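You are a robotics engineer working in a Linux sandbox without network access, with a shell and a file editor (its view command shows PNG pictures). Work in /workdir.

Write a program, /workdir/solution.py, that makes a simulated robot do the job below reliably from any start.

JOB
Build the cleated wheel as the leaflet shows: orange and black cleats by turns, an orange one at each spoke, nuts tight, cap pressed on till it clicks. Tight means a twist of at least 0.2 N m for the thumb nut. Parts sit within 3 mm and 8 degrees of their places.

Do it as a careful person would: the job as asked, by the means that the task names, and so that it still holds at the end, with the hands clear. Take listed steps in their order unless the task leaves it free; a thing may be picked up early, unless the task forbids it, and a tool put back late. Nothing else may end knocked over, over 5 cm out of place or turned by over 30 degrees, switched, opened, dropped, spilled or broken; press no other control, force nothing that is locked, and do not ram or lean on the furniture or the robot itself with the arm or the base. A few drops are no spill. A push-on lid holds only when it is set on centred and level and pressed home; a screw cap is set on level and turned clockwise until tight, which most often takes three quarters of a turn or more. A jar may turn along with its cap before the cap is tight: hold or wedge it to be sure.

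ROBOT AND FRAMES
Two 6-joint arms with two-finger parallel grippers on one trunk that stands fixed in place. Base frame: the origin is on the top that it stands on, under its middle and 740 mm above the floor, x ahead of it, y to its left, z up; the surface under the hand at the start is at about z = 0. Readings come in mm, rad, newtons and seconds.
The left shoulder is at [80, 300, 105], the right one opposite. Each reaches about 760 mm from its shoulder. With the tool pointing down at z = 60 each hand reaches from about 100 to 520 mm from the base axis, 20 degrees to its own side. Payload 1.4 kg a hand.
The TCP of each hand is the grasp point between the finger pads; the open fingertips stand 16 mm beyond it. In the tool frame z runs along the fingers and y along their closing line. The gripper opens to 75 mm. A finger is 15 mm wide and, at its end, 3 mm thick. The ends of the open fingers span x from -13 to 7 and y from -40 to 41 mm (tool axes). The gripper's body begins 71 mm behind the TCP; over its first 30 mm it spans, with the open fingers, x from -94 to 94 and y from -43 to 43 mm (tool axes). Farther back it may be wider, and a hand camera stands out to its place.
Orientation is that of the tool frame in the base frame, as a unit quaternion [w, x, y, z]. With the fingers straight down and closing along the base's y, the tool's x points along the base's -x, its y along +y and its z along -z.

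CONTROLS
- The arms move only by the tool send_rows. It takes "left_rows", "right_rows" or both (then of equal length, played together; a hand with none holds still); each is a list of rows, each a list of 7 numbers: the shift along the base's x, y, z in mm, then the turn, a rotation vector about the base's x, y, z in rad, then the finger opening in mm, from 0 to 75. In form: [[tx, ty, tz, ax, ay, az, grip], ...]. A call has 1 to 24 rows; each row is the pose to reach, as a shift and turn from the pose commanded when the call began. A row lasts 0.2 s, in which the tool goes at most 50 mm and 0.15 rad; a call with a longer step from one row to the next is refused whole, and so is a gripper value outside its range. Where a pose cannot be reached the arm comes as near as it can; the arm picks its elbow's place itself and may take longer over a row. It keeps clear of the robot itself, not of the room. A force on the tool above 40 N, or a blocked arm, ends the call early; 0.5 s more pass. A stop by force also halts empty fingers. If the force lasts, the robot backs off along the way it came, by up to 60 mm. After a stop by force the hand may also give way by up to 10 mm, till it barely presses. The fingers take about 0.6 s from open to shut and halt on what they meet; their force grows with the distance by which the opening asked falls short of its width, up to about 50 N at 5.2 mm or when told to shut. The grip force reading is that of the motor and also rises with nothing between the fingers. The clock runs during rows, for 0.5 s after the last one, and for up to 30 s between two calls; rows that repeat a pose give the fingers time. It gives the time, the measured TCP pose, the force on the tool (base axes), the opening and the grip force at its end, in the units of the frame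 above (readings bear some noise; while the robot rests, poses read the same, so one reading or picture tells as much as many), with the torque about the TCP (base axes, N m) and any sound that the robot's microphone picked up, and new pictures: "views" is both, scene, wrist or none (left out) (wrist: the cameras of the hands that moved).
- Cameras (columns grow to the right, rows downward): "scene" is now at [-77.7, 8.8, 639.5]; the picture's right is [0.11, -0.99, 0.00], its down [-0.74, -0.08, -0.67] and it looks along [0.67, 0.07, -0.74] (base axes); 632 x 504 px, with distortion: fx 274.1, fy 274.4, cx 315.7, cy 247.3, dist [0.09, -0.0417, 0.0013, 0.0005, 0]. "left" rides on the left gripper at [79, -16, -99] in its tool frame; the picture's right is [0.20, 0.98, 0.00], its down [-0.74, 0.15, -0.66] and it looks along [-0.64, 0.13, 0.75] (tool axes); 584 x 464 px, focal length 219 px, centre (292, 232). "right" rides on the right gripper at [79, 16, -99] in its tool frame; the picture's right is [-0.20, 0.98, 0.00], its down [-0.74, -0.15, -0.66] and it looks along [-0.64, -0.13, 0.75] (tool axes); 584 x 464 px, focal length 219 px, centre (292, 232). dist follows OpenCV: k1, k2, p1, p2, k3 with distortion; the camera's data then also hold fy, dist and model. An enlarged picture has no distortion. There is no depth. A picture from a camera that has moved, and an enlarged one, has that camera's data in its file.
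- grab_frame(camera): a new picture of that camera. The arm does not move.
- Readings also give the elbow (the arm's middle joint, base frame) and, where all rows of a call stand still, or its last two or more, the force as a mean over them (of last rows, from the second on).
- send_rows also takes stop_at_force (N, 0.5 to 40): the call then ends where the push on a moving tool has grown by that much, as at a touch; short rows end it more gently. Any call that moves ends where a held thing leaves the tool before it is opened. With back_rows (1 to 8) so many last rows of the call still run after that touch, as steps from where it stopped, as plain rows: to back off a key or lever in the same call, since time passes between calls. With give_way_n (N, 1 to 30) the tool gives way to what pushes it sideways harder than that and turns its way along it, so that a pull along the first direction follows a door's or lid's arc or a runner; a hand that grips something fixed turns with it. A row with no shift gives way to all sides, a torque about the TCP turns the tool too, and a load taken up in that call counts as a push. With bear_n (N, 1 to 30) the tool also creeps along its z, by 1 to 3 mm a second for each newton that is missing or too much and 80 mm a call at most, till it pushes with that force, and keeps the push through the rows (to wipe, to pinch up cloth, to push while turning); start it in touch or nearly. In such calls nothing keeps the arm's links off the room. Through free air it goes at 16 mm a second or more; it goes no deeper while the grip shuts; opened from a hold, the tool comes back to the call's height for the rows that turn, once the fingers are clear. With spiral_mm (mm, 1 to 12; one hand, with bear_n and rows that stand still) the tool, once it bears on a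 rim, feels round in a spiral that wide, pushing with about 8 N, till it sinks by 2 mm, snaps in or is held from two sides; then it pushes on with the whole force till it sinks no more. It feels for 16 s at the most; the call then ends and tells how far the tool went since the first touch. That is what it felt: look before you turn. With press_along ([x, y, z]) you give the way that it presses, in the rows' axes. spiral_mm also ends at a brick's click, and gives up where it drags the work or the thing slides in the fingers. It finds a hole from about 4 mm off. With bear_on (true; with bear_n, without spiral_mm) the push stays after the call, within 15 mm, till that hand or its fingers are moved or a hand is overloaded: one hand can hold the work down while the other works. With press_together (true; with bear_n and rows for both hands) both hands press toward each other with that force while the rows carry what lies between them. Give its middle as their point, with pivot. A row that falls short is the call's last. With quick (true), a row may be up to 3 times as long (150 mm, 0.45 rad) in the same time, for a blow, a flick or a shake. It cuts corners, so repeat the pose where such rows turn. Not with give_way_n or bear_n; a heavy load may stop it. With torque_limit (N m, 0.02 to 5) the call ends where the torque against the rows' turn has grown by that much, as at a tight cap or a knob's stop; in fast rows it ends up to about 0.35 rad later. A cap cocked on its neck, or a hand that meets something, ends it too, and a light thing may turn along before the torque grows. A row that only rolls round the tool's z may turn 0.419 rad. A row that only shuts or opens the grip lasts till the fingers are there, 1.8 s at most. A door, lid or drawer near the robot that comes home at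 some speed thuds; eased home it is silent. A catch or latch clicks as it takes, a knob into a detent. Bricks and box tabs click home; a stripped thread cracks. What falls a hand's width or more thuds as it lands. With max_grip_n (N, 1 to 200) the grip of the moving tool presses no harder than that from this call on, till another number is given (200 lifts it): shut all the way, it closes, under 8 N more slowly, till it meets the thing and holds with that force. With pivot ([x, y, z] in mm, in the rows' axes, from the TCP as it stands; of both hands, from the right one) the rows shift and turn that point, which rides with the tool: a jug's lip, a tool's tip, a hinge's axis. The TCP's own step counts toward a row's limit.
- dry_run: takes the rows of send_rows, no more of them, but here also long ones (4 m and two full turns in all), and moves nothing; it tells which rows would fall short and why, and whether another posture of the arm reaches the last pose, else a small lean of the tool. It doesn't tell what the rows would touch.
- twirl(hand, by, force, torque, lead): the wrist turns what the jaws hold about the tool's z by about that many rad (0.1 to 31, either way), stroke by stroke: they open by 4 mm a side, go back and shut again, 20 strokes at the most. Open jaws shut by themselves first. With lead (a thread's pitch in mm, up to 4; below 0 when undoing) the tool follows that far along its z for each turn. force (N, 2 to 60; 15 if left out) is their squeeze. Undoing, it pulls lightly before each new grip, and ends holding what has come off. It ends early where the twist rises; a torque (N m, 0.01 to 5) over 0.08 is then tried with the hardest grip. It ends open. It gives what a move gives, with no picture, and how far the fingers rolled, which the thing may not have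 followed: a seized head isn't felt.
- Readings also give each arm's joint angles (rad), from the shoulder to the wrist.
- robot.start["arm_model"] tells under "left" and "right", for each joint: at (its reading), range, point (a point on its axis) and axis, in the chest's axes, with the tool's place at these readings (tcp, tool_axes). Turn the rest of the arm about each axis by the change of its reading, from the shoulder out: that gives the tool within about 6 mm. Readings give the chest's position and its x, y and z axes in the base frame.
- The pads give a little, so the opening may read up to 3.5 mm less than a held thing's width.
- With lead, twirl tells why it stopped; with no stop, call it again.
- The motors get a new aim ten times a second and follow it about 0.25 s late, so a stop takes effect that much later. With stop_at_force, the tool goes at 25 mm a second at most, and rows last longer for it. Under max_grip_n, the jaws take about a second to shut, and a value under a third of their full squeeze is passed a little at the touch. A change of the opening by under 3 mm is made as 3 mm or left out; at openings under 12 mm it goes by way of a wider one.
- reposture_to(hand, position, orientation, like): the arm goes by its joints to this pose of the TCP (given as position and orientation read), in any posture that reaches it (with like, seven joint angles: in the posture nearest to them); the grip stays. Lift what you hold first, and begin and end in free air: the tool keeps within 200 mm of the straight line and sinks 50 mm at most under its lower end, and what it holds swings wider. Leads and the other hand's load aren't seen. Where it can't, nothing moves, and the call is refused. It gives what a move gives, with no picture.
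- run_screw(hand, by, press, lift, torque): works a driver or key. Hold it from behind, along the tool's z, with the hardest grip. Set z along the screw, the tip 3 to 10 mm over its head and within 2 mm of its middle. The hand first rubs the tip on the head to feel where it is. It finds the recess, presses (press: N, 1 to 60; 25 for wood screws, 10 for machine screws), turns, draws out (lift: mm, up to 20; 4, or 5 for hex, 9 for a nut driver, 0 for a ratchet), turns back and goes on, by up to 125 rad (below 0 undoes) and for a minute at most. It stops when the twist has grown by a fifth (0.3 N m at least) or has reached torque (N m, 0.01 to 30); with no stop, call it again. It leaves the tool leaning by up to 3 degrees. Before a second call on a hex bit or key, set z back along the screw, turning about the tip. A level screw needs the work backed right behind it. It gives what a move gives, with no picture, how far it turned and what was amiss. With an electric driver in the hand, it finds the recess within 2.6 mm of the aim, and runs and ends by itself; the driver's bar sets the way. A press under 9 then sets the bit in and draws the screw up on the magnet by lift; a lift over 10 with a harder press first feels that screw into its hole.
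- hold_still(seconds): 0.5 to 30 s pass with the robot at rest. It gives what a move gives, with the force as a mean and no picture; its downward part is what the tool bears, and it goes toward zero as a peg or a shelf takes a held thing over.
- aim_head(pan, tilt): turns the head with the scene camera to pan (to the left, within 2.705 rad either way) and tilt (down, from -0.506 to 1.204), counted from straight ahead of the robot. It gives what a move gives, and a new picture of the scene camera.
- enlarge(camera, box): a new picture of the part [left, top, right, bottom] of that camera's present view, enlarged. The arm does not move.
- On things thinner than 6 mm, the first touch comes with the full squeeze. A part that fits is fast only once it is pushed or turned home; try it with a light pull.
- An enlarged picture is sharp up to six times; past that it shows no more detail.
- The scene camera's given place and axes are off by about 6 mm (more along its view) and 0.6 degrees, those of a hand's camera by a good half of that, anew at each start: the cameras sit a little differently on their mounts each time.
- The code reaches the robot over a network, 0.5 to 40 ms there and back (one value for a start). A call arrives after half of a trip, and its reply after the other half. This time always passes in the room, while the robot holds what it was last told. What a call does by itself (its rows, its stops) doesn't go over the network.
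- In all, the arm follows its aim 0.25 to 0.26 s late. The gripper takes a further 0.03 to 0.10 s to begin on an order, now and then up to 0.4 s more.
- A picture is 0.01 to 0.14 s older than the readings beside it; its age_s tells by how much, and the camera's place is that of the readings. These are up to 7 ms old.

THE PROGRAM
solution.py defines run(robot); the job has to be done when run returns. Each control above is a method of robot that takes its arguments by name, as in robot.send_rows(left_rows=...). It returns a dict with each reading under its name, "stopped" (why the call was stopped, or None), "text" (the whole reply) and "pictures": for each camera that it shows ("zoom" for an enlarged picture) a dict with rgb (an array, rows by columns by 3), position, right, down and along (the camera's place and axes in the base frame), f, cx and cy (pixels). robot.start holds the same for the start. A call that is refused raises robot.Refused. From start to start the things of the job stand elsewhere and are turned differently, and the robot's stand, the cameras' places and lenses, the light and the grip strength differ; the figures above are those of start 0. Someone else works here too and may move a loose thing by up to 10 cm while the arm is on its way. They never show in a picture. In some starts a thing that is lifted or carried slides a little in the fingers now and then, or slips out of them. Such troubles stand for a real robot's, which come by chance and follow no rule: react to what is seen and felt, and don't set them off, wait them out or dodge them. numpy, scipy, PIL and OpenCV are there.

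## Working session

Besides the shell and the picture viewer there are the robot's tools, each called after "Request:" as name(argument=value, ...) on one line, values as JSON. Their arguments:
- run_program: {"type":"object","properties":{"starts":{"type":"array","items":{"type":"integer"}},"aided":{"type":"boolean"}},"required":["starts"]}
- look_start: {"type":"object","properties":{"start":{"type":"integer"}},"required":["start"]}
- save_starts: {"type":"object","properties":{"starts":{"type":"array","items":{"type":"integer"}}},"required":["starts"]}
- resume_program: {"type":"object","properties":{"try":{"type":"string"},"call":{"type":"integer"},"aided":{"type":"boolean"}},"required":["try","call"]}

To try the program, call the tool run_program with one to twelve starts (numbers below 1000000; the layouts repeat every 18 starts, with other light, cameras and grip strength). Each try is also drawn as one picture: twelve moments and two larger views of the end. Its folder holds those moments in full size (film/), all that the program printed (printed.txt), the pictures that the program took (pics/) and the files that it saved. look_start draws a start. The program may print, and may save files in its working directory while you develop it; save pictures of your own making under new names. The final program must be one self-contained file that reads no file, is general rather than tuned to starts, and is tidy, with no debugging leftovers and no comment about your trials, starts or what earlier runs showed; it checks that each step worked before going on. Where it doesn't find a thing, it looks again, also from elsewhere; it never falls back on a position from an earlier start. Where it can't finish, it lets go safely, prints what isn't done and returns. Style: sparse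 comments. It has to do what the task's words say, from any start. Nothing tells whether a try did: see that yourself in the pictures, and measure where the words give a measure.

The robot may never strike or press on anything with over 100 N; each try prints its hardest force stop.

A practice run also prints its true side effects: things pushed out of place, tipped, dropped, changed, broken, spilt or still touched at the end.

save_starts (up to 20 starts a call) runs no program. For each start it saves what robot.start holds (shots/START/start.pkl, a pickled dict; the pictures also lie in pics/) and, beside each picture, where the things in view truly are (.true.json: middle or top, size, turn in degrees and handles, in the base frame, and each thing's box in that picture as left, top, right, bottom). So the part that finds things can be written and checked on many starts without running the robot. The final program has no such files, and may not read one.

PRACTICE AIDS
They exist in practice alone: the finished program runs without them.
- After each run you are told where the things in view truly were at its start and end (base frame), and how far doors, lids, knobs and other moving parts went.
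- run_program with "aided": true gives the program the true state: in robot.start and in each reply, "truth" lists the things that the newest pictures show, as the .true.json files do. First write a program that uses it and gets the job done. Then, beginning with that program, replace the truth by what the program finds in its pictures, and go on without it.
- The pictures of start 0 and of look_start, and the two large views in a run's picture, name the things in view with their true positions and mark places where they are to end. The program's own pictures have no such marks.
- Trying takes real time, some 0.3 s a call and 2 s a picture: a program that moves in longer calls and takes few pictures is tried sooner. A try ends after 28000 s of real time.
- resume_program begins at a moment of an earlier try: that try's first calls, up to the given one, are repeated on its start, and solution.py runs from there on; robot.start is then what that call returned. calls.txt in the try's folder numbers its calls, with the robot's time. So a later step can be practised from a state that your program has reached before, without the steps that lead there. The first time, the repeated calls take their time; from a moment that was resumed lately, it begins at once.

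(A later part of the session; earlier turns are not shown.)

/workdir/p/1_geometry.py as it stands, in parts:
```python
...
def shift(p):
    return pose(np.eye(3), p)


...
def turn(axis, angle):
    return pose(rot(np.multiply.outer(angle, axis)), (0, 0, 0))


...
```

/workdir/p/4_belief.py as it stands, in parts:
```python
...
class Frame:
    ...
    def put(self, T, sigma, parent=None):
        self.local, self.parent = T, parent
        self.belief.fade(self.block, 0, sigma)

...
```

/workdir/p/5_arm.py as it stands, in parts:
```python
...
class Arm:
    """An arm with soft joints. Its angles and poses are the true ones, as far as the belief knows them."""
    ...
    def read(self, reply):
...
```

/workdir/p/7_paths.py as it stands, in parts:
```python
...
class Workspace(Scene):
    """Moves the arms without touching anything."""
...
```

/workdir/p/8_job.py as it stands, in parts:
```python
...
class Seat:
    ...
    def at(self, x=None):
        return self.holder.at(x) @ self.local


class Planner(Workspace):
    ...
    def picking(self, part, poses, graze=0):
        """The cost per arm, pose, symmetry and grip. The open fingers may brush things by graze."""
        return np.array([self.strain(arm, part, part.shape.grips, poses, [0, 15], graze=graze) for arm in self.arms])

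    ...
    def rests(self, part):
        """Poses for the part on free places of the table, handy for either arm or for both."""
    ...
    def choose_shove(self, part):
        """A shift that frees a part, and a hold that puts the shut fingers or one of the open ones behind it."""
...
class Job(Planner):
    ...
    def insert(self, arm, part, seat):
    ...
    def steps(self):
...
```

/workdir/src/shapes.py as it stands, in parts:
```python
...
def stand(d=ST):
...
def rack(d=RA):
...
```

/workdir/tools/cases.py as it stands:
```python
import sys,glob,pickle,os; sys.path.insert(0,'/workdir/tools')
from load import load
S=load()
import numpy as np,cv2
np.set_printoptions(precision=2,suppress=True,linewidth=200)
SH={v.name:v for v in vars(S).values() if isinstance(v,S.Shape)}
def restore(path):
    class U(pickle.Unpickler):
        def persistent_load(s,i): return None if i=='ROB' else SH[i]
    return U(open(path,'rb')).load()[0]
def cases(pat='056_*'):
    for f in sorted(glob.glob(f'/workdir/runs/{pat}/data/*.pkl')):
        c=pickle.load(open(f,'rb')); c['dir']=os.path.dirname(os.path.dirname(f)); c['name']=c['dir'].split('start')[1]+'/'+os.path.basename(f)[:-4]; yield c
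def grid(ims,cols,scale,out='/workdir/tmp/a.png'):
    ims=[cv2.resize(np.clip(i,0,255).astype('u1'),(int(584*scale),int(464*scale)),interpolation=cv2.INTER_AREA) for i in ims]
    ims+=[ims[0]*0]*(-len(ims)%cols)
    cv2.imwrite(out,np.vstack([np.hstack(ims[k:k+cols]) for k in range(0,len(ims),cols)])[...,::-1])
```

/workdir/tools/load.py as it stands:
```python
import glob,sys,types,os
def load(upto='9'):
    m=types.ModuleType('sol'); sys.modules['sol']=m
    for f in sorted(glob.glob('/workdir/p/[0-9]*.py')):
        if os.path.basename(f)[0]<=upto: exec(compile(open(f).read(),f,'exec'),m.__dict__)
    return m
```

```bash
cd /workdir && cat p/5_arm.py; cat tools/full.py; cat tools/mkres.sh
```

```text
# ---------------------------------------------------------------- the arms

LOW = np.array([-2.583, -1.536, 0.035, -1.536, 0.035, -2.059])
HIGH = np.array([3.019, 2.059, 3.054, 1.536, 3.107, 2.059])
STIFFNESS = np.array([80, 80, 80, 10, 10, 10]) * 1000.0
FRICTION = np.array([6.5, 9, 8.5, 6, 7, 6]) / 1000
BACKLASH = 0.002
BEND = np.array([0, 7, 5, 7, 3, 0]) / 1000  # by which a level link hangs lower than its joint reads
SLACK = [0.6] * 3 + [0.0025] * 3
TCP_FROM_WRIST = np.array([44, 0, 166.3])
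FINGER_BALLS = np.array([(3.5, 1.5, 13.5, 2.5), (-3.5, 1.5, 13.5, 2.5), (3, 2.5, 2, 3), (-6, 2.5, 2, 3), (-15, 2.5, 2, 3),
                         (1, 4, -14, 4.5), (-13, 4, -14, 4.5), (-27, 4, -14, 4.5), (-2, 8, -33, 8), (-22, 8, -33, 8),
                         (-41, 8, -33, 8), (-6, 12, -55, 13), (-28, 12, -55, 13), (-50, 12, -55, 13)])
HAND_BALLS = np.vstack([lattice((-78, -45, -12), (-27, 0, 27), [-87], [17]), lattice([-83], (-33, -11, 11, 33), [-62], [10]),
                        [(-44, 0, -125, 38), (-44, 0, -170, 38), (20, 0, -125, 14), (45, 0, -118, 14), (84, 0, -106, 30)]])
WRIST_BALLS = np.array([(74, 0, 70, 40), (30, 0, 30, 36)])
FOREARM_BALLS = np.array([(245, 0, 60, 50), *lattice((196, 147, 98), [0], [55], [42]), (45, 0, 40, 52), (0, 0, 0, 52)])
UPPER_ARM_BALLS = lattice([0], [0], (211, 158, 106, 53), [42])
SHOULDER_RADIUS = 66
GUARDED = [(shift((60, -300, 0)), (42, 110, 60, 0)), (shift((60, 300, 0)), (42, 110, 60, 0)),
           (turn(Y, -0.38), (48, 31, 500, 0)), (up(0), (0, 0, 46, 72))]


class Arm:
    """An arm with soft joints. Its angles and poses are the true ones, as far as the belief knows them."""

    def __init__(self, robot, belief, name):
        self.robot, self.belief, self.name = robot, belief, name
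        self.sign = 1 if name == 'right' else -1
        self.base = np.array([60, -300 * self.sign, 105])
        self.mount = Frame(belief, shift(self.base) @ turn(Y, -0.015), [15, 15, 15, 0.005, 0.008, 0.012])
        self.offsets, self.bends = belief.add([0, 0.012, 0.01, 0.045, 0.035, 0.06]), belief.add(0.6 * BEND)
        self.slack = belief.add(SLACK)
        self.reply, self.q, self.play, self.snapped = {}, None, 0.0, False
        self.read(robot.start)
        self.aim = self.as_read(self.q)
        self.sag, self.opening, self.held, self.mishaps = np.zeros(6), 75.0, None, []
        self.eye = Eye(robot, belief, name, [3.5] * 3 + [0.005] * 3, self)
        belief.update(self.at, self.aim, covariance([2, 2, 2, 1, 1, 1]))

    def chain(self, q, mount=None):
        """The frames of the six joints, each turning about its own axis in axes(), and of the tool."""
        steps = [(0, 0, 0), (20, 0, 0), (0, 0, 264), (245, 0, 60), (74, 0, 0), (0, 0, 0)]
        turns = np.moveaxis(q - np.array([0, 0, 1, 0, 1, 0]) * np.pi / 2, -1, 0)
        links = [shift(step) @ turn(axis, angle) for step, axis, angle in zip(steps, self.axes(), turns)]
        links[0] = (self.mount.at() if mount is None else mount) @ links[0]
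        return list(itertools.accumulate(links + [turn(Y, np.pi / 2) @ shift(TCP_FROM_WRIST)], np.matmul))

    def as_read(self, q):
        return self.chain(q, shift(self.base))[-1]

    def axes(self):
        return [Z * self.sign, Y, Y, Y, -Z * self.sign, X * self.sign]

    def solve(self, T, mount=None):
        """The joint angles for tool poses and the room left to the joints' ends, below zero where out of reach."""
        T = inv(self.mount.at() if mount is None else mount) @ T
        x, y, z = np.moveaxis(T[..., :3, 3] - T[..., :3, :3] @ TCP_FROM_WRIST, -1, 0)
        azimuth = np.arctan2(y, x)
        M = turn(Z, -azimuth) @ T @ turn(Y, -np.pi / 2)
        pitch = np.arctan2(-M[..., 2, 0], M[..., 0, 0])
        yaw, roll = np.arcsin(np.clip(M[..., 1, 0], -1, 1)), np.arctan2(-M[..., 1, 2], M[..., 1, 1])
        r, h = np.hypot(x, y) - 20 - 74 * np.cos(pitch), z + 74 * np.sin(pitch)
        upper, fore, span = 264, np.hypot(245, 60), np.clip(np.hypot(r, h), 20, 516)
        shoulder = np.arctan2(r, h) - np.arccos((upper ** 2 + span ** 2 - fore ** 2) / (2 * upper * span))
        bend = np.arccos((span ** 2 - upper ** 2 - fore ** 2) / (2 * upper * fore))
        elbow = bend + np.arctan2(60, 245)
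        q = np.stack([azimuth * self.sign, shoulder, elbow, pitch - shoulder - elbow + np.pi / 2,
                      np.pi / 2 - yaw * self.sign, roll * self.sign], -1)
        as_read = q - self.error(q, self.belief.x)
        return q, np.minimum(np.minimum(as_read - LOW, HIGH - as_read).min(-1), bend - 0.3)

    def reach(self, T):
        """The joint angles for a tool pose, leaned or else shifted outward by as little as the joints' ends allow."""
        outward = unit((T[:3, 3] - self.base) * (1, 1, 0))
        for shifts in ([0], np.arange(5, 150, 10)):
            out, lean = lattice(shifts, np.arange(0, 1.2, 0.03)).T
            R = rot(np.outer(lean, np.cross(outward, Z))) @ T[:3, :3]
            q, room = self.solve(pose(R, T[:3, 3] + np.outer(out, outward)))
            if room.max() > 0.012:
                return q[np.argmax(room > 0.012)]
        raise Trouble(f'the {self.name} arm cannot reach')

    def dread(self, q):
        """How near the postures are to those at which something went wrong."""
        return sum((np.exp(-6 * ((q - bad) ** 2).sum(-1)) for bad in self.mishaps), np.zeros(len(q)))

    def error(self, q, x):
        """By how much the true joint angles exceed their readings."""
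        lever = np.concatenate([0 * q[..., :1], np.sin(np.cumsum(q[..., 1:4], -1)), np.cos(q[..., 4:])], -1)
        return x[..., self.offsets] + (BEND + x[..., self.bends]) * lever

    def joints(self, x=None):
        return self.q + self.error(self.q, self.belief.x if x is None else x) - np.eye(6)[0] * self.play * BACKLASH

    def at(self, x=None):
        x = self.belief.x if x is None else x
        return self.chain(self.joints(x), self.mount.at(x))[-1] @ twist(x[..., self.slack])

    def balls(self, q, opening):
        """Centres and radii of balls that cover the fingers, the hand, the wrist, the forearm and, last, the upper arm."""
        frames = self.chain(q)
        finger = FINGER_BALLS[:, :3] + np.multiply.outer(opening, Y / 2)[..., None, :]
        centres = [apply(frames[-1], P) for P in (finger, finger * (1, -1, 1), HAND_BALLS[:, :3])]
        links = [WRIST_BALLS, FOREARM_BALLS, UPPER_ARM_BALLS]
        centres += [apply(frame, balls[:, :3]) for frame, balls in zip(frames[3:0:-1], links)]
        return np.concatenate(centres, -2), np.vstack([FINGER_BALLS, FINGER_BALLS, HAND_BALLS, *links])[:, 3]

    def guarded(self):
        """The solids that the robot keeps the hand out of, counting it as wide open."""
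        return [(self.mount.at() @ shift(-self.base) @ T, size) for T, size in GUARDED]

    def fingers(self):
        gap = self.reading('opening') / 2
        return [pose(np.array([X, Z, side * Y]).T, side * gap * Y) for side in (1, -1)]

    def reading(self, name):
        return np.array(self.reply[f'{self.name}_{name}'], float)

    def read(self, reply):
        self.reply.update({key: value for key, value in reply.items() if key != 'pictures'})
        self.snapped |= 'snap' in reply['text']
        rounded = self.as_read(np.delete(self.reading('joint angles'), 2))
        q = self.solve(pose(rounded[:3, :3], self.reading('position')), shift(self.base))[0]
        if self.q is not None:
            self.play = np.clip(self.play + (q - self.q)[0] / BACKLASH, -1, 1)
            self.belief.fade(self.slack, 0.985 * np.exp(-norm(q - self.q)), SLACK)
        self.q = q

    def rows(self, poses):
        turns = rotvec(poses[:, :3, :3] @ self.aim[:3, :3].T)
        for last, this in zip(turns, turns[1:]):
            if norm(this - last) > np.pi:
                this -= 2 * np.pi * unit(this)
        return {f'{self.name}_rows': np.c_[(poses - self.aim)[:, :3, 3], turns, [self.opening] * len(poses)].tolist()}

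    def send(self, poses, **options):
        path = [self.aim]
        for T in poses:
            last = path[-1]
            step, swing = (T - last)[:3, 3], rotvec(T[:3, :3] @ last[:3, :3].T)
            pieces = int(max(norm(step) / 48, norm(swing) / (0.4 if options.get('quick') else 0.125))) + 1
            path += [pose(rot(swing * k) @ last[:3, :3], last[:3, 3] + step * k) for k in np.arange(1, pieces + 1) / pieces]
        for first in range(1, len(path), 20):
            part = np.array(path[first:first + 20])
            reply = self.robot.send_rows(**self.rows(part), **options)
            self.read(reply)
            self.aim = part[-1]
            why = reply['stopped'] or ', '.join(words for words in ('out of reach', 'leant on something') if words in reply['text'])
            if why:
                self.resume()
                raise Trouble(f'the {self.name} arm stopped: {why}')

    def yielding(self, q, force, moment=(0, 0, 0)):
        """How far the joints give under a force and moment on the TCP."""
        frames = self.chain(q)
        return np.array([(F[:3, :3] @ axis) @ (np.cross((frames[-1] - F)[:3, 3], force) + 1000 * np.array(moment))
                         for F, axis in zip(frames, self.axes())]) / STIFFNESS

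    def droop(self, q, push=0):
        return self.sag + self.yielding(q, Z * ((self.held.shape.weight if self.held else 0) - push))

    def resume(self):
        """After a stop the robot has changed the commanded pose; this makes it a known one again."""
        self.aim = self.as_read(self.q - self.yielding(self.q, self.reading('contact_force'), self.reading('moment')))
        for rise in (0, 20, 50):
            q = self.reach(up(rise) @ self.at())
            aim = self.as_read(q - self.error(q, self.belief.x) + self.sag)
            quaternion = np.roll(Rotation.from_matrix(aim[:3, :3]).as_quat(), 1)
            with contextlib.suppress(self.robot.Refused):
                self.read(self.robot.reposture_to(hand=self.name, position=aim[:3, 3].tolist(), orientation=quaternion.tolist(),
                                                  like=self.reading('joint angles').tolist()))
                self.aim = aim
                return

    def commands(self, waypoints, speed=200, push=0, rate=0.55):
        """The poses to ask for on a way through joint waypoints, leading each joint by its friction."""
        start = self.joints()
        q = dense([start, *waypoints], 12)
        T = self.chain(q)[-1]
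        steps = untwist(inv(T[:-1]) @ T[1:])
        rows = np.r_[0, np.cumsum(5 * np.maximum(norm(steps[:, :3], axis=1) / speed, norm(steps[:, 3:], axis=1) / rate) + 1e-9)]
        n = np.arange(int(rows[-1]) + 3)
        pace = np.cumsum(np.minimum(np.minimum(n, n[::-1]) + 1, 3))
        q = np.array([np.interp(pace / pace[-1] * rows[-1], rows, joint) for joint in q.T]).T
        way = np.clip(np.diff(q, axis=0, prepend=[start]) / 1e-4, -1, 1)
        return self.as_read(np.clip(q - self.error(q, self.belief.x) + self.droop(q[-1], push) + FRICTION * way, LOW, HIGH))

    def rehearse(self, waypoints):
        """What the robot has to say against a way."""
        poses = self.commands(waypoints)
        try:
            return self.robot.dry_run(**self.rows(poses[np.linspace(0, len(poses) - 1, 24).astype(int)]))['text']
        except self.robot.Refused:
            return 'would fall short'

    def may_take(self, T):
        return 'no clear posture' not in self.rehearse([self.reach(T)])

    def follow(self, waypoints, speed=200, push=None, rate=0.55):
        """Moves through joint waypoints. push is a downward force, where the tool is in touch."""
        self.send(self.commands(waypoints, speed, push or 0, rate), quick=rate > 0.6)
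        if push is None:
            self.sag = np.clip(self.sag + 0.12 * np.clip(waypoints[-1] - self.joints(), -0.02, 0.02), -0.06, 0.06)

    def glide(self, T, speed=80, push=None):
        """Moves the tool to a pose in a straight line."""
        here = self.at()
        way = untwist(inv(here) @ T)
        shares = np.linspace(0, 1, int(norm(way[:3]) / 10) + 2)[1:]
        unslack = inv(twist(self.belief.x[self.slack]))
        self.follow([self.reach(here @ twist(share * way) @ unslack) for share in shares], speed, push)

    def creep(self, T, point, tolerance):
        """Edges the tool toward a pose till a point of it is within the tolerance sideways.

        Every command lands a little off, so each joint is led up to its breakaway in small steps.
        """
        unslack = inv(twist(self.belief.x[self.slack]))
        lead = np.zeros(6)
        for _ in range(12):
            here = self.at()
            gap = (apply(T, point) - apply(here, point))[0]
            if norm(gap[:2]) < tolerance and abs(gap[2]) < 2.5:
                break
            step = self.solve(shift(gap * (1, 1, abs(gap[2]) > 2)) @ here @ unslack)[0] - self.joints()
            way = np.sign(step) * (abs(step) > tolerance / 600)
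            lead = np.where(lead * way > 0, lead + 0.15 * way * np.maximum(abs(lead), 1), 0.45 * way)
            self.send([self.as_read(self.q + self.droop(self.q) + 0.6 * step + lead * FRICTION)])

    def relax(self):
        way = untwist(inv(self.aim) @ self.as_read(self.q + self.sag))
        self.send(self.aim @ twist(np.outer(np.linspace(0.2, 1, 5), way)))

    def holding(self):
        return self.held.seen_from(self)()

    def carry(self, T, speed=80, push=None):
        self.glide(T @ inv(self.holding()), speed, push)

    def grip(self, opening, force=200):
        self.opening = float(np.clip(opening, 0, 75))
        self.send([self.aim] * 3, max_grip_n=force)
import sys; sys.path.insert(0,'/workdir/tools')
def run(robot):
    import dbg
    @dbg.guard
    def main(r):
        dbg.S.run(r); dbg.log('DONE')
    main(robot)
#!/bin/bash
sed "s/RUN/$1/; s/CALL/$2/; s/COUNT/${3:-99}/" /workdir/tools/res.py > /workdir/solution.py
```

```bash
cd /workdir && ls runs/071_start138 | head -40; cat tools/dbg.py; cat tools/drops.py; sed -n 1,400p p/2_shapes.py | grep -n "def \|class \|^[A-Z_]* =" 
```

```text
calls.txt
ck
film
film.png
hull
log.txt
m.pkl
ov
pics
printed.txt
rows.pkl
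solution.py
"""dev hooks: logging, overlays, checkpoints"""
import sys,time,pickle,os,traceback
sys.path.insert(0,'/workdir/tools')
from load import load
S=load()
import numpy as np,cv2
np.set_printoptions(precision=2,suppress=True,linewidth=200)
S.Part.tries=0
K=np.array([1,1,1,1e3,1e3,1e3])
class St: n=0; pic=0; truth=[]; t0=time.process_time(); last=None; rows=[]; m=[]
def log(*a):
    with open('log.txt','a') as f: print(f'[{St.n}]',*a,file=f)
class Rob:
    def __init__(s,r): s.r=r; s.start=r.start; s.Refused=r.Refused
    def __getattr__(s,name):
        f=getattr(s.r,name)
        def call(**k):
            St.n+=1
            r=f(**k)
            if r.get('truth'): St.truth=r['truth']
            x=[l for l in r['text'].split('\n') if l and not l.startswith(('left_','right_','time_s','chest','head pan','stops so far')) and 'joints allow' not in l and 'of its own' not in l]
            if x and name not in('enlarge','grab_frame') and 'every row' not in x[0]: log(name,x,r.get('stopped'))
            return r
        return call
def wrap(cls,name,after=None,before=None):
    f=getattr(cls,name)
    def g(s,*a,**k):
        if before: before(s,*a,**k)
        r=f(s,*a,**k)
        if after: after(s,r,*a,**k)
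        return r
    setattr(cls,name,g)
def fit_after(v,r,edges,T,x,prior,w): St.last=(edges,T@S.twist(r[0]),r[2])
wrap(S.View,'fit',fit_after)
def overlay(view,tag):
    edges,T,sup=St.last
    im=view.rgb.clip(0,255).astype('u1').copy()
    for p,a in zip(view.pixel(S.apply(T,edges[:,:3])),sup):
        cv2.circle(im,tuple(int(v) for v in np.clip(np.round(p*16),-1e6,1e6)),16,(0,255,0) if a>.3 else (255,0,255),-1,cv2.LINE_AA,4)
    os.makedirs('ov',exist_ok=True); St.pic+=1
    cv2.imwrite(f'ov/{St.pic:03d}.jpg',im[...,::-1],[1,88])
def xyz(T): return np.r_[T[:3,3],np.degrees(np.arctan2(T[1,0],T[0,0])),np.degrees(np.arccos(min(1,T[2,2])))].round(1)
def match_after(s,r,view,eye,part,loose=None):
    if r[1] is None: log('  match',eye.name,part.shape.name,'hidden'); return
    overlay(view,''); T,x,info,prior=r[1][:4]
    St.m.append(dict(k=St.pic,n=St.n,eye=eye.name,name=part.shape.name,T=T,x=x,info=info,f=view.f,c=view.centre,given=view.given,gain=view.gain,cam=eye.at(),held=isinstance(part.parent,S.Arm),sup=r[0],q={a.name:(a.q,a.play) for a in s.arms},fingers=[a.at()@F for a in s.arms for F in a.fingers()]))
    log(f'  match#{St.pic}',eye.name,part.shape.name,'loose'*(loose is not None),f'sup {r[0]:.2f} col {s.coloured:.2f} n {len(St.last[0])} chi {x@prior@x:.1f}',(x*K).round(1))
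wrap(S.Scene,'match',match_after)
def fing_after(s,r,arm,view): overlay(view,''); log(f'fingers#{St.pic}',arm.name,St.last[2].mean().round(2),s.belief.x[arm.eye.block]*K)
wrap(S.Scene,'measure_fingers',fing_after)
wrap(S.Scene,'find',lambda s,r,part,eye,view:log('find',part.shape.name,eye.name,r,xyz(part.at())))
def follow_before(s,w,*a,**k): St.q0=s.joints(); St.sag=s.sag.copy()
def follow_after(s,r,w,speed=200,push=None,**k):
    free=push is None
    T=s.chain(np.array(w[-1]))[-1]; A=s.chain(s.joints())[-1]
    St.rows.append((St.n,s.name,St.q0,np.array(w),s.joints(),s.solve(s.aim)[0],s.q,St.sag,free,s.reading('contact_force'),s.reading('moment')))
    log('  move',s.name,len(w),T[:3,3].round(0),'err',(A-T)[:3,3].round(1),((s.joints()-w[-1])*1e3).round(0),'F',s.reading('contact_force'))
wrap(S.Arm,'follow',follow_after,follow_before)
SH={v.name:v for v in vars(S).values() if isinstance(v,S.Shape)}
def save(job,name):
    class P(pickle.Pickler):
        def persistent_id(s,o):
            if isinstance(o,S.Shape): return o.name
            if isinstance(o,Rob) or o is job.troubles: return 'ROB'
    for e in [job.head]+[a.eye for a in job.arms]:
        v=e.first; v.rgb=v.tone=None; v.blurs={}; v.maps={}; v.masks={}
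    os.makedirs('ck',exist_ok=True)
    with open(f'ck/{St.n}.pkl','wb') as f: P(f).dump((job,St.n))
    log('CHECKPOINT',name,St.n,f'cpu {time.process_time()-St.t0:.0f}')
def restore(path,rob):
    class U(pickle.Unpickler):
        def persistent_load(s,i): return rob if i=='ROB' else SH[i]
    job,St.n=U(open(path,'rb')).load(); job.troubles=(S.Trouble,rob.Refused); return job
def guard(f):
    def run(robot):
        try: f(Rob(robot))
        except Exception: log(traceback.format_exc()); print(traceback.format_exc()[-250:])
        pickle.dump(St.rows,open('rows.pkl','wb')); pickle.dump(St.m,open('m.pkl','wb')); log(f'cpu {time.process_time()-St.t0:.0f}')
    return run
S.Arm.note=S.Job.note=lambda s,*a:log(*a)
wrap(S.Arm,'grip',lambda s,r,*a,**k:log('  grip',s.name,a,s.reading('opening'),s.reading('grip_force')))
def hull(job,shape,shots,point,radius,merit,support,T):
    from numpy.linalg import inv
    ims=[]
    for shot in shots[-5:]:
        im=np.ascontiguousarray(np.clip(shot.view.rgb*1.2,0,255).astype('u1'))
        eye=(inv(T)@shot.camera)[:3,3]; e=shape.samples(eye); e=e[~shape.hides(e[:,:3],eye)]
        for p in shot.view.pixel(S.apply(inv(shot.camera)@T,e[:,:3])): cv2.circle(im,tuple(int(v) for v in np.clip(np.round(p*16),-1e6,1e6)),16,(0,255,0),-1,cv2.LINE_AA,4)
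        ims.append(cv2.resize(im,(292,232),interpolation=cv2.INTER_AREA))
    os.makedirs('hull',exist_ok=True); cv2.imwrite(f'hull/{St.n}.jpg',np.hstack(ims)[...,::-1])
    log('HULL',shape.name,len(shots),point.round(),radius,f'merit {merit:.2f} sup {support:.2f}',S.apply(T,shape.middle)[0].round())
S.Job.note=lambda s,*a:save(s,'') if a[0]=='CK' else hull(s,*a[1:]) if a[0]=='HULL' else log(*a)

wrap(S.Workspace,'locate',lambda s,r,part,p,radius:log('LOCATE',part.shape.name,p.round(),part.found,part.middle().round(1),part.at()[:3,2].round(2)))
def rest(job,count=99):
    """goes on from a checkpoint"""
    for parts,seats in job.steps():
        done=[p for p in parts if p.seat]
        for p in parts: p.done=bool(p.seat)
        seats=[s for s in seats if not any(np.allclose(s.local,p.seat.local) for p in done)]
        while seats:
            count-=1
            if count<0: return
            part,seat=job.install([p for p in parts if not p.done],seats); seats.remove(seat); part.done=True; job.note('CK')
import sys,os,re; sys.path.insert(0,'/workdir/tools')
def run(robot):
    import dbg
    from dbg import S,log,np,St
    rng=np.random.default_rng(int(re.findall(r'\d+',os.getcwd())[-1]))
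    P={'drum':.15,'clamp plate':.3,'thumb nut':.4,'bearing':.6,'cap':.6}
    class G: due=None; searches=0; seen=set()
    def picked(s,r,part,*a):
        if id(part) not in G.seen and rng.random()<P.get(part.shape.name,.33): G.due=rng.integers(1,16)
        G.seen.add(id(part))
    dbg.wrap(S.Job,'pick',picked)
    send=S.Arm.send
    def drop(s,poses,**o):
        if s.held and G.due is not None:
            if G.due>=len(poses): G.due-=len(poses); G.due=max(G.due,1)
            else:
                k=G.due; G.due=None; part=np.array(poses[:k+2]); rows=s.rows(part)
                for row in rows[s.name+'_rows'][k:]: row[6]=min(75,float(s.reading('opening'))+25)
                s.read(s.robot.send_rows(**rows)); s.aim=part[-1]
                log('DROPPED',s.held.shape.name,s.held.middle().round()); G.searches=0
                raise S.Trouble('dropped')
        return send(s,poses,**o)
    S.Arm.send=drop
    def clear(s,*a,**k): G.due=None
    dbg.wrap(S.Job,'align',None,clear); dbg.wrap(S.Job,'let_go',None,clear)
    class Skip(Exception): pass
    def counted(s,parts):
        if parts[0].lost:
            G.searches+=1
            if G.searches>2: raise Skip(parts[0])
    def truth(s,r,parts):
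        if parts[0].lost:
            s.head.whole(); m=parts[0].middle()
            t=[np.array(x.get('centre',[9e3]*3)) for x in (St.truth['things'] if isinstance(St.truth,dict) else St.truth)]
            if t: log('FOUND',m.round(1),'err',(m-min(t,key=lambda p:np.linalg.norm(p-m))).round(1))
    dbg.wrap(S.Job,'search',truth,counted)
    @dbg.guard
    def main(r):
        job=S.Job(r); job.survey()
        for parts,seats in job.steps():
            while seats:
                try: part,seat=job.install([p for p in parts if not p.done],seats)
                except Skip as e: part,seat=e.args[0],seats[-1]; log('TROUBLE SKIPPED',part.shape.name); print('skipped',part.shape.name)
                seats.remove(seat); part.done=True; G.searches=0; job.note('CK')
        job.park_both(); log('DONE')
    main(robot)
3:CELL = 0.25
4:TIP = 14.5
5:THIRDS = np.radians([30, 150, 270])
6:STUDS = polar(48, THIRDS)
7:POCKETS = lattice((-75, -25, 25, 75), (-50, 0, 50))
11:class Holds:
14:    def __init__(self, poses=()):
17:    def add(self, point, width, yaws, tilts, pad=10.0, edge=0.0, cost=0.0, rolls=(0,)):
25:class Shape:
28:    def __init__(self, name, reach, pitch, middle=(0, 0, 0), turns=1):
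41:    def fill(self, mask, low, high):
47:    def within(self, r, at=(0, 0)):
50:    def inside(self, outline):
54:    def add(self, P, D, bright):
58:    def line(self, a, b, bright=0):
65:    def outline(self, corners, z, bright=0):
69:    def ring(self, r, z, at=(0, 0), bright=0):
73:    def tube(self, r, low, high, at=(0, 0)):
77:    def fillet(self, a, b, normal, other, r):
83:    def solid(self, low, high, r=0, half=(0, 0), at=(0, 0), lean=0.0):
86:    def pressed_at(self, point, width):
92:    def lies(self, attitude):
97:    def samples(self, eye):
111:    def holds(self, P):
115:    def hides(self, P, eye):
127:    def rims(self):
134:    def corners(self):
138:    def body(self):
149:def both_ways(*values):
153:def stand_shape():
185:def drum_shape():
221:def cleat_shape(name, length, colour, dip):
252:def rack_shape():
269:def plate_shape():
291:def round_shape(name, steps, rings, colours, head, foot, pitch=1.5):
314:def leaflet_shape():
325:def finger_shape():
338:def robot_shapes():
350:NUT = round_shape('thumb nut', [(7.8, 0, 16), (12.8, 15, 25)],
353:BEARING = round_shape('bearing', [(14, 0, 13), (18, 12.5, 22)],
357:CAP = round_shape('cap', [(12.82, 0, 16)], [(10.05, 16, 0), (12.82, 12.3, 0), (12.82, 0.5, 0), (6, 0, 0)],
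```

```bash
cd /workdir && sed -n 1,24p p/2_shapes.py; sed -n 83,96p p/2_shapes.py; sed -n 221,268p p/2_shapes.py; sed -n 291,313p p/2_shapes.py; sed -n 336,360p p/2_shapes.py; grep CHECKPOINT runs/071_start138/log.txt | head -20; sed -n 1,50p p/6_scene.py
```

```text
# ---------------------------------------------------------------- the parts

CELL = 0.25
TIP = 14.5
THIRDS = np.radians([30, 150, 270])
STUDS = polar(48, THIRDS)
POCKETS = lattice((-75, -25, 25, 75), (-50, 0, 50))
DISC_TOP, STUD_TOP, SPINDLE_TOP, WHEEL_RADIUS = 34.0, 100.5, 119.5, 91.0


class Holds:
    """Ways to put the fingers to a part: tool poses in the part's frame, with the width between the pads and a cost."""

    def __init__(self, poses=()):
        self.poses, self.widths, self.costs = np.reshape(poses, (-1, 4, 4)), np.zeros(len(poses)), np.zeros(len(poses))

    def add(self, point, width, yaws, tilts, pad=10.0, edge=0.0, cost=0.0, rolls=(0,)):
        """The point comes to lie between the fingers, pad mm beyond the TCP and edge mm toward the camera."""
        yaw, tilt, roll = lattice(yaws, np.radians(tilts), np.radians(rolls)).T
        poses = shift(point) @ turn(Z, yaw) @ turn(Y, np.pi - tilt) @ turn(Z, roll) @ shift((-edge, 0, -pad))
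        self.poses = np.vstack([self.poses, poses])
        self.widths, self.costs = np.r_[self.widths, 0 * yaw + width], np.r_[self.costs, 0 * yaw + cost]


    def solid(self, low, high, r=0, half=(0, 0), at=(0, 0), lean=0.0):
        self.solids.append((turn(Y, lean) @ shift((*at, (low + high) / 2)), (*half, (high - low) / 2, r)))

    def pressed_at(self, point, width):
        """Leaning fingertips touch with their outer corners."""
        yaws = angles(24)[:24 // self.turns]
        self.pushes.add(point, width, yaws, [0], TIP)
        self.pushes.add(point, width, yaws, (12, 20, 30), TIP, edge=5.2, cost=0.5)

    def lies(self, attitude):
        """Adds a way to rest on the table."""
        T = attitude @ shift(-self.middle)
        self.rests.append(up(-apply(T, self.corners)[:, 2].min()) @ T)

def cleat_shape(name, length, colour, dip):
    s = Shape(name, 26, 1.5, (length / 2, 0, 22.5))
    half = np.array([(0, -6), (4, -6), (4, -3), (10, -3), (10, -7), (length, -3.5)])
    outline = np.vstack([half, half[::-1] * (1, -1), half[:1]])
    faces = unit(np.cross(level(np.diff(outline, axis=0), 0), Z))
    for a, b, face in zip(outline, outline[1:], faces):
        s.fillet((*a, 45), (*b, 45), face, Z, 0.8)
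        s.fillet((*a, 0), (*b, 0), face, -Z, 0.8)
    s.pitch = 2.5
    for k in (0, 1, 4, 5, 6, 7, 10, 11):
        s.fillet((*outline[k], 0), (*outline[k], 45), faces[k - 1], faces[k], 0.8)
    s.fill(cv2.erode(s.inside(outline).astype('u1'), None), 0.2, 44.8)
    s.solid(0, 45, half=(5, 7), at=(5, 0))
    s.solid(0, 45, half=(length / 2, 3.5), at=(length / 2, 0))
    s.colours = [(colour, 45, [(2, -3), (2, 3), (7, 0), (13, -3), (13, 3), (length - 3, 0)])]
    s.symmetry = shift(s.middle) @ turn(X, angles(2)) @ shift(-s.middle)
    s.grips.add((10, 0, 37), 14, angles(2), range(-20, 41, 10))
    s.grips.add((length / 2, 0, 37), length, both_ways(np.pi / 2), range(-20, 41, 10), cost=0.25)
    for z, tilts, cost in ((36, (48, 54, 60), 0.5), (24, (75, 90), 0.5), (38, (70, 80, 90, 105), 0.8)):
        s.grips.add((10, 0, z), 14, angles(2), both_ways(*tilts), pad=11, cost=cost)
        s.grips.add((length / 2, 0, z), length, both_ways(*np.pi / 2 + np.array([0, dip, -dip])), both_ways(*tilts), pad=11, cost=cost)
    s.grips.add((10, 0, 22.5), 45, angles(24), [90], pad=11, cost=0.8, rolls=[90])
    for z, (yaw, tilt) in itertools.product((22.5, 30, 38), ((0, 90), (np.pi, -90))):
        s.grips.add((4.5, 0, z), 12, [yaw], [tilt], pad=11, cost=1.2)
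        s.grips.add((10, 0, z), 14, [yaw], [-tilt], pad=13, cost=1.5)
    s.pressed_at((7, 0, 45), 0)
    for attitude in (turn(Y, dip) @ turn(X, np.pi / 2), turn(Y, np.pi / 2), turn(Y, -np.pi / 2)):
        s.lies(attitude)
    return s


def rack_shape():
    s = Shape('cleat holder', 103, 4, (0, 0, 10))
    s.outline(box(99.6, 74.8), 4)
    s.solid(0, 4, half=(100, 75))
    s.fill(s.inside(box(99.6, 74.8)), 0, 3)
    for at in POCKETS:
        outer, inner = box(15.9, 10.9) + at, box(13.5, 8) + at
        s.outline(outer, 12.7, 1)
        s.outline(inner, 12.7, -1)
        s.fill(s.inside(outer) & ~s.inside(inner), 4, 12.7)
        s.solid(0, 13, half=(16, 11), at=at)
    s.colours = [('orange', 38, POCKETS[:6]), ('dark', 38, POCKETS[6:]),
                 ('not table', 4, lattice((-94, -50, 0, 50, 94), (-68, -25, 25, 68))),
                 ('not dark', 4, lattice((-50, 0, 50), (-68, -25, 25, 68)))]
    return s


def round_shape(name, steps, rings, colours, head, foot, pitch=1.5):
    """A turned part from its steps (radius, low, high) and the rings (radius, height, bright) that show on it.

    head and foot are the height and width to grip it at from above and from below.
    """
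    s = Shape(name, steps[-1][0] + 1, pitch, (0, 0, steps[-1][2] / 2), 24)
    for r, low, high in steps:
        s.tube(r, low + 1, high - 1)
        s.fill(s.within(r), low, high - 1)
        s.solid(low, high, r)
    for r, z, bright in rings:
        s.ring(r, z, bright=bright)
    s.colours = colours
    s.grips.add(head[0] * Z, head[1], [0], (0, 10, 20, 28, 35, 42, 45, 48), pad=10.5)
    s.grips.add(head[0] * Z, head[1], [0, 0.13], (*range(-52, 0, 7), *both_ways(60, 75, 90, 105)), pad=11, cost=0.5)
    s.grips.add(foot[0] * Z, foot[1], [0], (180, *both_ways(120, 132, 135, 138, 160)), pad=11, cost=0.5)
    s.grips.add(s.middle, steps[-1][2], [0], [90], pad=11, cost=0.8, rolls=(90, -90))
    s.lies(turn(Y, np.pi / 2 - np.arctan2(steps[-1][0] - steps[0][0], steps[-1][1])))
    s.lies(turn(Y, np.pi))
    s.lies(turn(Y, 1.72))  # let go like this, one that was upside down topples onto its side
    return s




def robot_shapes():
    post, foot = Shape('camera post', 1, 1), Shape('foot of an arm', 1, 1)
    post.solid(0, 30, 52)
    post.solid(0, 500, half=(28, 28), lean=-0.38)
    foot.solid(-105, -95, half=(40, 102))
    foot.solid(-105, 35, 42)
    return post, foot


STAND, DRUM, RACK, PLATE = stand_shape(), drum_shape(), rack_shape(), plate_shape()
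LEAFLET, FINGER, (POST, FOOT) = leaflet_shape(), finger_shape(), robot_shapes()
ORANGE, BLACK = cleat_shape('orange cleat', 25, 'orange', 0.23), cleat_shape('black cleat', 19, 'black', -0.1)
NUT = round_shape('thumb nut', [(7.8, 0, 16), (12.8, 15, 25)],
                  [(12.35, 25, 0), (3.1, 25, 0), (12.8, 15, 0), (7.8, 0.5, 0), (3.5, 0, 0)],
                  [('brass', 24, circle(8)), ('not brass', 24, circle(32))], (20, 26), (6, 16))
BEARING = round_shape('bearing', [(14, 0, 13), (18, 12.5, 22)],
                      [(18, 21, 0), (13.4, 22, -1), (8, 22, 1), (5.3, 21, -1), (18, 12.5, 0), (14, 0.5, 0), (6, 0, 0)],
                      [('drab', 22, np.vstack([circle(7), circle(11), circle(14)])), ('table', 16, circle(36))],
                      (18, 36), (4, 28), 2)
CAP = round_shape('cap', [(12.82, 0, 16)], [(10.05, 16, 0), (12.82, 12.3, 0), (12.82, 0.5, 0), (6, 0, 0)],
                  [('red', 15, circle(7)), ('not red', 15, circle(30))], (9.5, 26), (5, 26))
BEARING.pressed_at((0, 0, 22), 24)
CAP.pressed_at((0, 0, 16), 8)
[56] CHECKPOINT  56 cpu 12
[97] CHECKPOINT  97 cpu 15
[141] CHECKPOINT  141 cpu 18
[184] CHECKPOINT  184 cpu 21
[225] CHECKPOINT  225 cpu 23
[263] CHECKPOINT  263 cpu 26
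[300] CHECKPOINT  300 cpu 29
[337] CHECKPOINT  337 cpu 31
[376] CHECKPOINT  376 cpu 34
[432] CHECKPOINT  432 cpu 37
[473] CHECKPOINT  473 cpu 41
[509] CHECKPOINT  509 cpu 43
[569] CHECKPOINT  569 cpu 47
[606] CHECKPOINT  606 cpu 50
[645] CHECKPOINT  645 cpu 52
[751] CHECKPOINT  751 cpu 55
[838] CHECKPOINT  838 cpu 59
[928] CHECKPOINT  928 cpu 62
[1195] CHECKPOINT  1195 cpu 89
[1237] CHECKPOINT  1237 cpu 92
# ---------------------------------------------------------------- finding and measuring

SHAPES = [LEAFLET, STAND, DRUM, RACK, PLATE, BEARING, CAP] + [NUT] * 3 + [ORANGE] * 6 + [BLACK] * 6
SPOTTED = [5, 5, 0.4, 0.002, 0.002, 0.08]
ANYWHERE = [100, 100, 0, 0, 0, 0]
SEEN = 0.36
PICTURE_NOISE = np.diag(np.square([0.1] * 3 + [0.001] * 3))


def placed(shapes):
    return [(at @ T, size) for shape, at in shapes for T, size in shape.solids]


def lookalikes(shape):
    if shape is BEARING:
        return [BEARING, BLACK, RACK, STAND, DRUM, LEAFLET, POST, FOOT]
    return [shape, LEAFLET] + [POST, FOOT] * (shape is BLACK)


def depth_doubt(shape, T, point=0):
    """A small part looks a little larger or smaller with the light, and so a point of it nearer or farther."""
    return covariance(np.r_[(inv(T)[:3, 3] - point) * (0.002 if shape.big else 0.04), 0, 0, 0][None])


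class Scene:
    """The arms, the cameras and everything on the table."""

    def __init__(self, robot):
        self.belief, self.troubles = Belief(), (Trouble, robot.Refused, ValueError)
        self.arms = [Arm(robot, self.belief, name) for name in ('left', 'right')]
        self.head = Eye(robot, self.belief, 'scene', [5, 5, 10] + [0.01] * 3)
        self.parts = [Part(self.belief, shape) for shape in SHAPES]
        self.leaflet, self.stand, self.drum, self.rack, self.plate, self.bearing, self.cap = self.parts[:7]
        self.nuts, self.cleats = self.parts[7:10], self.parts[10:]
        for cleat, (x, y) in zip(self.cleats, POCKETS):
            cleat.put(shift((x - cleat.shape.middle[0], y, 4)), [1.5, 0.7, 0.3, 0.003, 0.003, 0.02], self.rack)
        for arm in self.arms:
            self.measure_fingers(arm, arm.eye.first)
        self.table, self.table_half = self.find_table(self.head.first)

    def find_table(self, view):
        seen = overhead(view, self.head.at(), view.mask('table'), 0) > 0.5
        seen = cv2.morphologyEx(seen.astype('u1'), cv2.MORPH_OPEN, np.ones((5, 5), 'u1')) > 0
        centre, size, angle = cv2.minAreaRect(GRID[seen][:, :2].astype('f4'))
        return shift((*centre, 0)) @ turn(Z, np.radians(angle)), np.array(size) / 2

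    def measure_fingers(self, arm, view):
        edges = np.vstack([np.c_[apply(T, FINGER.edges[:, :3]), FINGER.edges[:, 3:6] @ T[:3, :3].T, FINGER.edges[:, 6]]
                           for T in arm.fingers()])
        tool = lambda x: inv(arm.eye.at(x)) @ arm.at(x)
```

```bash
cd /workdir && nproc && cat tools/plans.py | head -40; cat > tmp/foot.py <<'E'
import sys; sys.path.insert(0,'/workdir/tools')
from cases import *
import time
S.Arm.may_take=lambda s,T:True
S.Workspace.make_room=lambda *a,**k:None
job=restore('/workdir/runs/071_start138/ck/509.pkl')
print([ (p.shape.name,bool(p.seat)) for p in job.cleats])
print(job.rack.at()[:3].round(2), job.stand.at()[:3,3], [a.mount.at()[:3,3] for a in job.arms])
part=[p for p in job.cleats if not p.seat][0]
seat=job.steps()[2][1][0]
for yaw in np.radians([20,110,200,290]):
    part.put(S.shift((124,-247,0))@S.turn(S.Z,yaw)@part.shape.rests[0],np.zeros(6))
    print('yaw',np.degrees(yaw),part.at()[:3,2])
    pk=job.picking(part,part.at(),5)
    print(' pick',pk.min((1,2,3)))
    t=time.time()
    try: r=job.choose_shove(part); print(' shove',r[0],r[1].name,r[3])
    except S.Trouble as e: print(' no shove')
    print(time.time()-t)
E
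python3 tmp/foot.py
```

```text
2
import sys; sys.path.insert(0,'/workdir/tools')
from cases import *
import time
S.Workspace.make_room=lambda *a:None
S.Arm.may_take=lambda *a:True
for d in ['068_start126','067_start119','067_start135','067_start121','061_start113']:
    cks=sorted(glob.glob(f'/workdir/runs/{d}/ck/*.pkl'),key=lambda f:int(os.path.basename(f)[:-4]))
    out=[];t=time.process_time()
    for k,step in ((0,0),(1,1),(7,2),(13,3),(14,4),(17,5),(18,6)):
        job=restore(cks[k]); parts,seats=job.steps()[step]; p,seat=parts[0],seats[0]
        for a in job.arms: a.mishaps=[]
        held=job.outlook(p,seat,job.rests(p))[0]
        poses=[p.at()]+[S.shift((330,150,0) if job.stand.middle()[0]<300 else (180,0,0))@S.turn(S.Z,.5)@r for r in p.shape.rests[1:]]
        out.append('/'.join('%.1f'%(job.picking(p,T,5)[:,0]+held[:,None]).min() for T in poses))
    print(d[-3:],*out,'%.0fs'%(time.process_time()-t))
[('orange cleat', True), ('orange cleat', True), ('orange cleat', True), ('orange cleat', True), ('orange cleat', True), ('orange cleat', True), ('black cleat', False), ('black cleat', False), ('black cleat', True), ('black cleat', True), ('black cleat', True), ('black cleat', True)]
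[[   0.4     0.92   -0.    231.56]
 [  -0.92    0.4    -0.   -273.1 ]
 [  -0.      0.      1.     -0.1 ]] [274.92 -75.3    0.38] [array([ 50.18, 298.97, 105.79]), array([  72.09, -301.24,  100.19])]
yaw 20.0 [0. 0. 1.]
 pick [14.18   inf]
 shove [ 0. 60.  0.] right 61.0
0.7496280670166016
yaw 110.0 [0. 0. 1.]
 pick [14.27   inf]
 shove [ 0. 60.  0.] right 61.0
0.7236847877502441
yaw 200.0 [0. 0. 1.]
 pick [14.18   inf]
 shove [ 0. 60.  0.] right 61.0
0.726595401763916
yaw 290.0 [0. 0. 1.]
 pick [14.35   inf]
 shove [ 0. 60.  0.] right 61.0
0.862149715423584
```

```bash
cd /workdir && ls runs/072_start228/pics | sed -n '1,2000p' | grep png | awk -F_ '$1>=560 && $1<=660' | tr '\n' ' '; awk '$2>=395 && $2<=470' runs/072_start228/calls.txt | grep -v "send_rows$\|enlarge$\|dry_run$" | head; grep -v "send_rows$\|enlarge$\|dry_run$\|grab_frame$" runs/072_*/calls.txt | cut -c1-200 | head -40
```

```text
561_zoom.png 562_zoom.png 565_zoom.png 567_zoom.png 570_zoom.png 573_zoom.png 574_zoom.png 575_zoom.png 577_zoom.png 578_zoom.png 580_zoom.png 581_zoom.png 582_zoom.png 585_zoom.png 586_zoom.png 587_zoom.png 590_zoom.png 591_zoom.png 592_zoom.png 599_zoom.png 612_zoom.png 613_zoom.png 614_zoom.png 620_zoom.png 621_zoom.png 623_zoom.png 625_zoom.png 629_zoom.png 638_scene.png 639_zoom.png 644_zoom.png 648_zoom.png 651_zoom.png 654_zoom.png 655_zoom.png 592 460.4 s reposture_to
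598 466.2 s grab_frame
runs/072_start217/calls.txt:490 393.8 s reposture_to
runs/072_start225/calls.txt:1136 1167.7 s reposture_to
runs/072_start228/calls.txt:592 460.4 s reposture_to
runs/072_start233/calls.txt:930 907.0 s reposture_to
runs/072_start233/calls.txt:933 909.8 s reposture_to
runs/072_start233/calls.txt:936 912.6 s reposture_to
runs/072_start233/calls.txt:941 917.6 s reposture_to
runs/072_start233/calls.txt:944 920.3 s reposture_to
runs/072_start233/calls.txt:947 923.5 s reposture_to
runs/072_start233/calls.txt:950 926.3 s reposture_to
```

```bash
cd /workdir && cat > tmp/sheet.py <<'E'
import sys,glob,os,cv2,numpy as np
d,a,b=sys.argv[1],int(sys.argv[2]),int(sys.argv[3])
fs=sorted([f for f in glob.glob(f'/workdir/runs/{d}/pics/*.png') if a<=int(os.path.basename(f).split('_')[0])<=b],key=lambda f:int(os.path.basename(f).split('_')[0]))
ims=[]
for f in fs:
    im=cv2.resize(cv2.imread(f),(260,206),interpolation=cv2.INTER_AREA); cv2.putText(im,os.path.basename(f)[:-4],(3,14),0,0.5,(0,255,255),1); ims.append(im)
c=6; ims+=[ims[0]*0]*(-len(ims)%c)
cv2.imwrite('/workdir/tmp/a.png',np.vstack([np.hstack(ims[k:k+c]) for k in range(0,len(ims),c)])); print(len(fs))
E
python3 tmp/sheet.py 072_start228 599 672; sed -n 570,600p runs/072_start228/calls.txt | tr '\n' ';'; sed -i 's/rests\[0\]/rests[1]/' tmp/foot.py; python3 tmp/foot.py | tail -16
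```

```text
19
570 444.0 s send_rows;571 445.5 s send_rows;572 447.1 s send_rows;573 447.1 s enlarge;574 447.2 s enlarge;575 447.4 s enlarge;576 447.5 s dry_run;577 447.6 s dry_run;578 447.6 s dry_run;579 447.6 s dry_run;580 451.1 s send_rows;581 451.1 s enlarge;582 451.3 s enlarge;583 452.8 s send_rows;584 452.8 s enlarge;585 454.3 s send_rows;586 454.3 s enlarge;587 455.7 s send_rows;588 457.4 s send_rows;589 457.5 s enlarge;590 457.9 s dry_run;591 459.7 s send_rows;592 460.4 s reposture_to;593 461.5 s send_rows;594 461.7 s dry_run;595 464.6 s send_rows;596 464.6 s dry_run;597 466.2 s send_rows;598 466.2 s grab_frame;599 466.3 s enlarge;600 466.6 s dry_run;yaw 20.0 [ 0.34 -0.94  0.  ]
 pick [  inf 57.82]
 no shove
0.7853183746337891
yaw 110.0 [0.94 0.34 0.  ]
 pick [inf inf]
 no shove
0.7914350032806396
yaw 200.0 [-0.34  0.94  0.  ]
 pick [29.62 37.78]
 no shove
0.8894810676574707
yaw 290.0 [-0.94 -0.34  0.  ]
 pick [inf inf]
 shove [ 0. 60.  0.] right 61.0
0.9270856380462646
```

View /workdir/tmp/a.png

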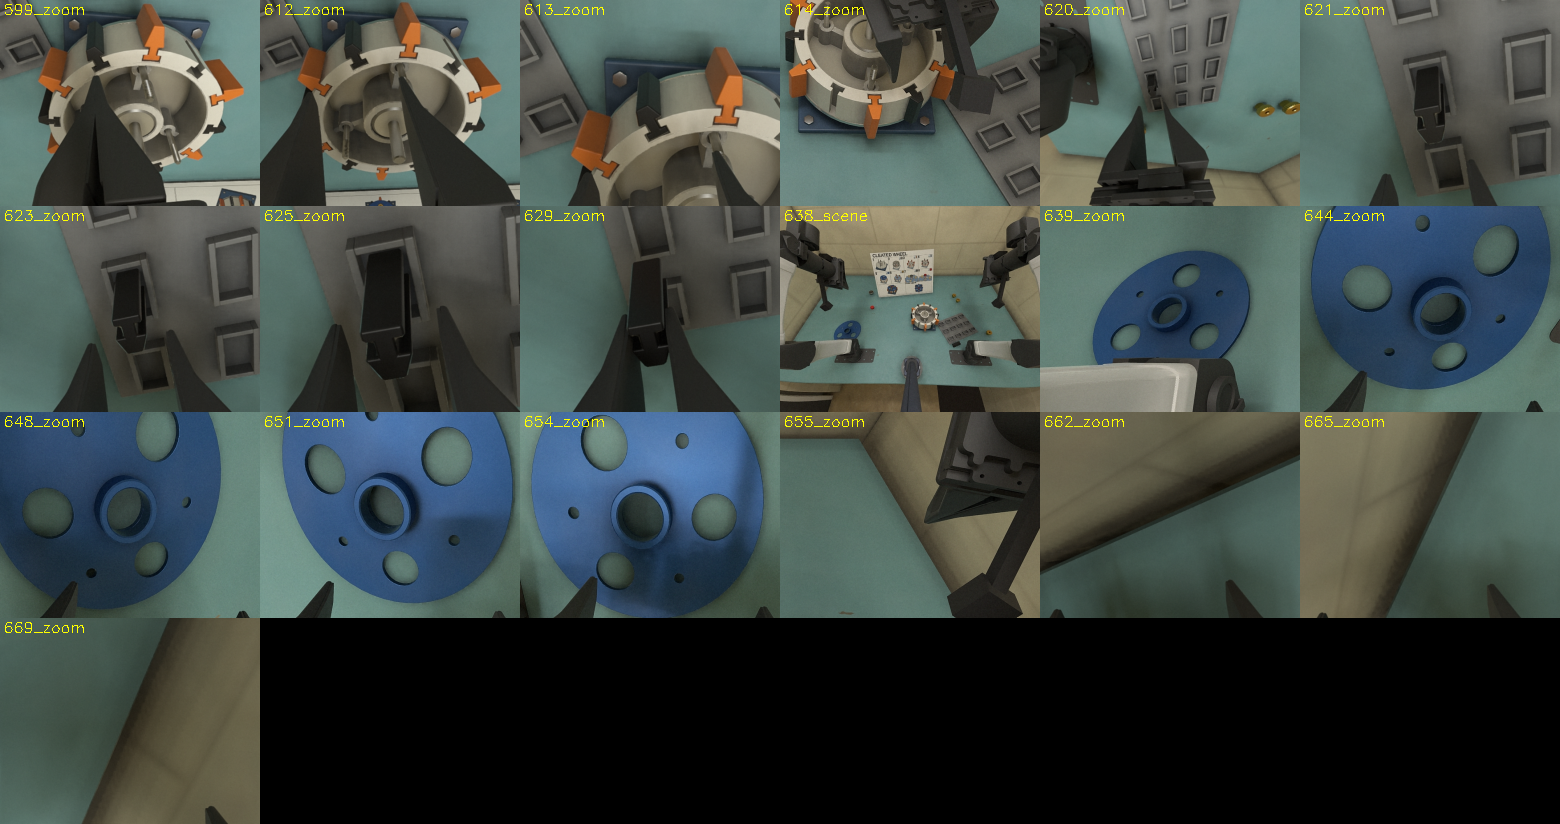

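```bash
cd /workdir && sed -n 915,965p runs/072_start233/calls.txt | awk '{printf "%s %s %s;",$1,$2,substr($4,1,4)}'; echo; wc -l runs/072_*/calls.txt; python3 - <<'E'
import json,glob,os
fs=sorted(glob.glob('/workdir/runs/072_start233/pics/*.json'),key=lambda f:int(os.path.basename(f).split('_')[0]))
print(open(fs[-1]).read()[:600])
print([os.path.basename(f)[:-5] for f in fs if 940<int(os.path.basename(f).split('_')[0])<1060])
E
```

```text
915 893.7 dry_;916 893.7 dry_;917 893.7 dry_;918 893.7 dry_;919 893.7 dry_;920 893.8 dry_;921 893.8 dry_;922 893.8 dry_;923 894.3 dry_;924 898.9 send;925 903.2 send;926 903.2 enla;927 904.8 send;928 904.8 enla;929 906.3 send;930 907.0 repo;931 908.3 send;932 909.1 send;933 909.8 repo;934 911.1 send;935 911.8 send;936 912.6 repo;937 913.9 send;938 914.6 send;939 915.8 send;940 916.9 send;941 917.6 repo;942 918.7 send;943 919.6 send;944 920.3 repo;945 921.4 send;946 922.7 send;947 923.5 repo;948 924.6 send;949 925.5 send;950 926.3 repo;951 927.5 send;952 929.4 send;953 929.6 dry_;954 929.6 dry_;955 929.6 dry_;956 929.7 dry_;957 929.7 dry_;958 929.7 dry_;959 929.8 dry_;960 929.8 dry_;961 929.8 dry_;962 929.9 dry_;963 929.9 dry_;964 929.9 dry_;965 929.9 dry_;
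  1152 runs/072_start216/calls.txt
  1255 runs/072_start217/calls.txt
  1109 runs/072_start219/calls.txt
  1125 runs/072_start220/calls.txt
  1166 runs/072_start221/calls.txt
  1143 runs/072_start223/calls.txt
  1294 runs/072_start225/calls.txt
  1064 runs/072_start227/calls.txt
   767 runs/072_start228/calls.txt
  1195 runs/072_start229/calls.txt
  1169 runs/072_start231/calls.txt
  1306 runs/072_start233/calls.txt
 13745 total
{"position": [-80.9, 15.2, 636.3], "right": [0.1892, -0.9819, 0.0], "down": [-0.7549, -0.1454, -0.6395], "along": [0.628, 0.121, -0.7688], "f": 1609.2, "cx": -82.5, "cy": 38.2, "age_s": 0.036}
['951_zoom', '952_zoom', '953_zoom', '978_zoom', '980_zoom']
```

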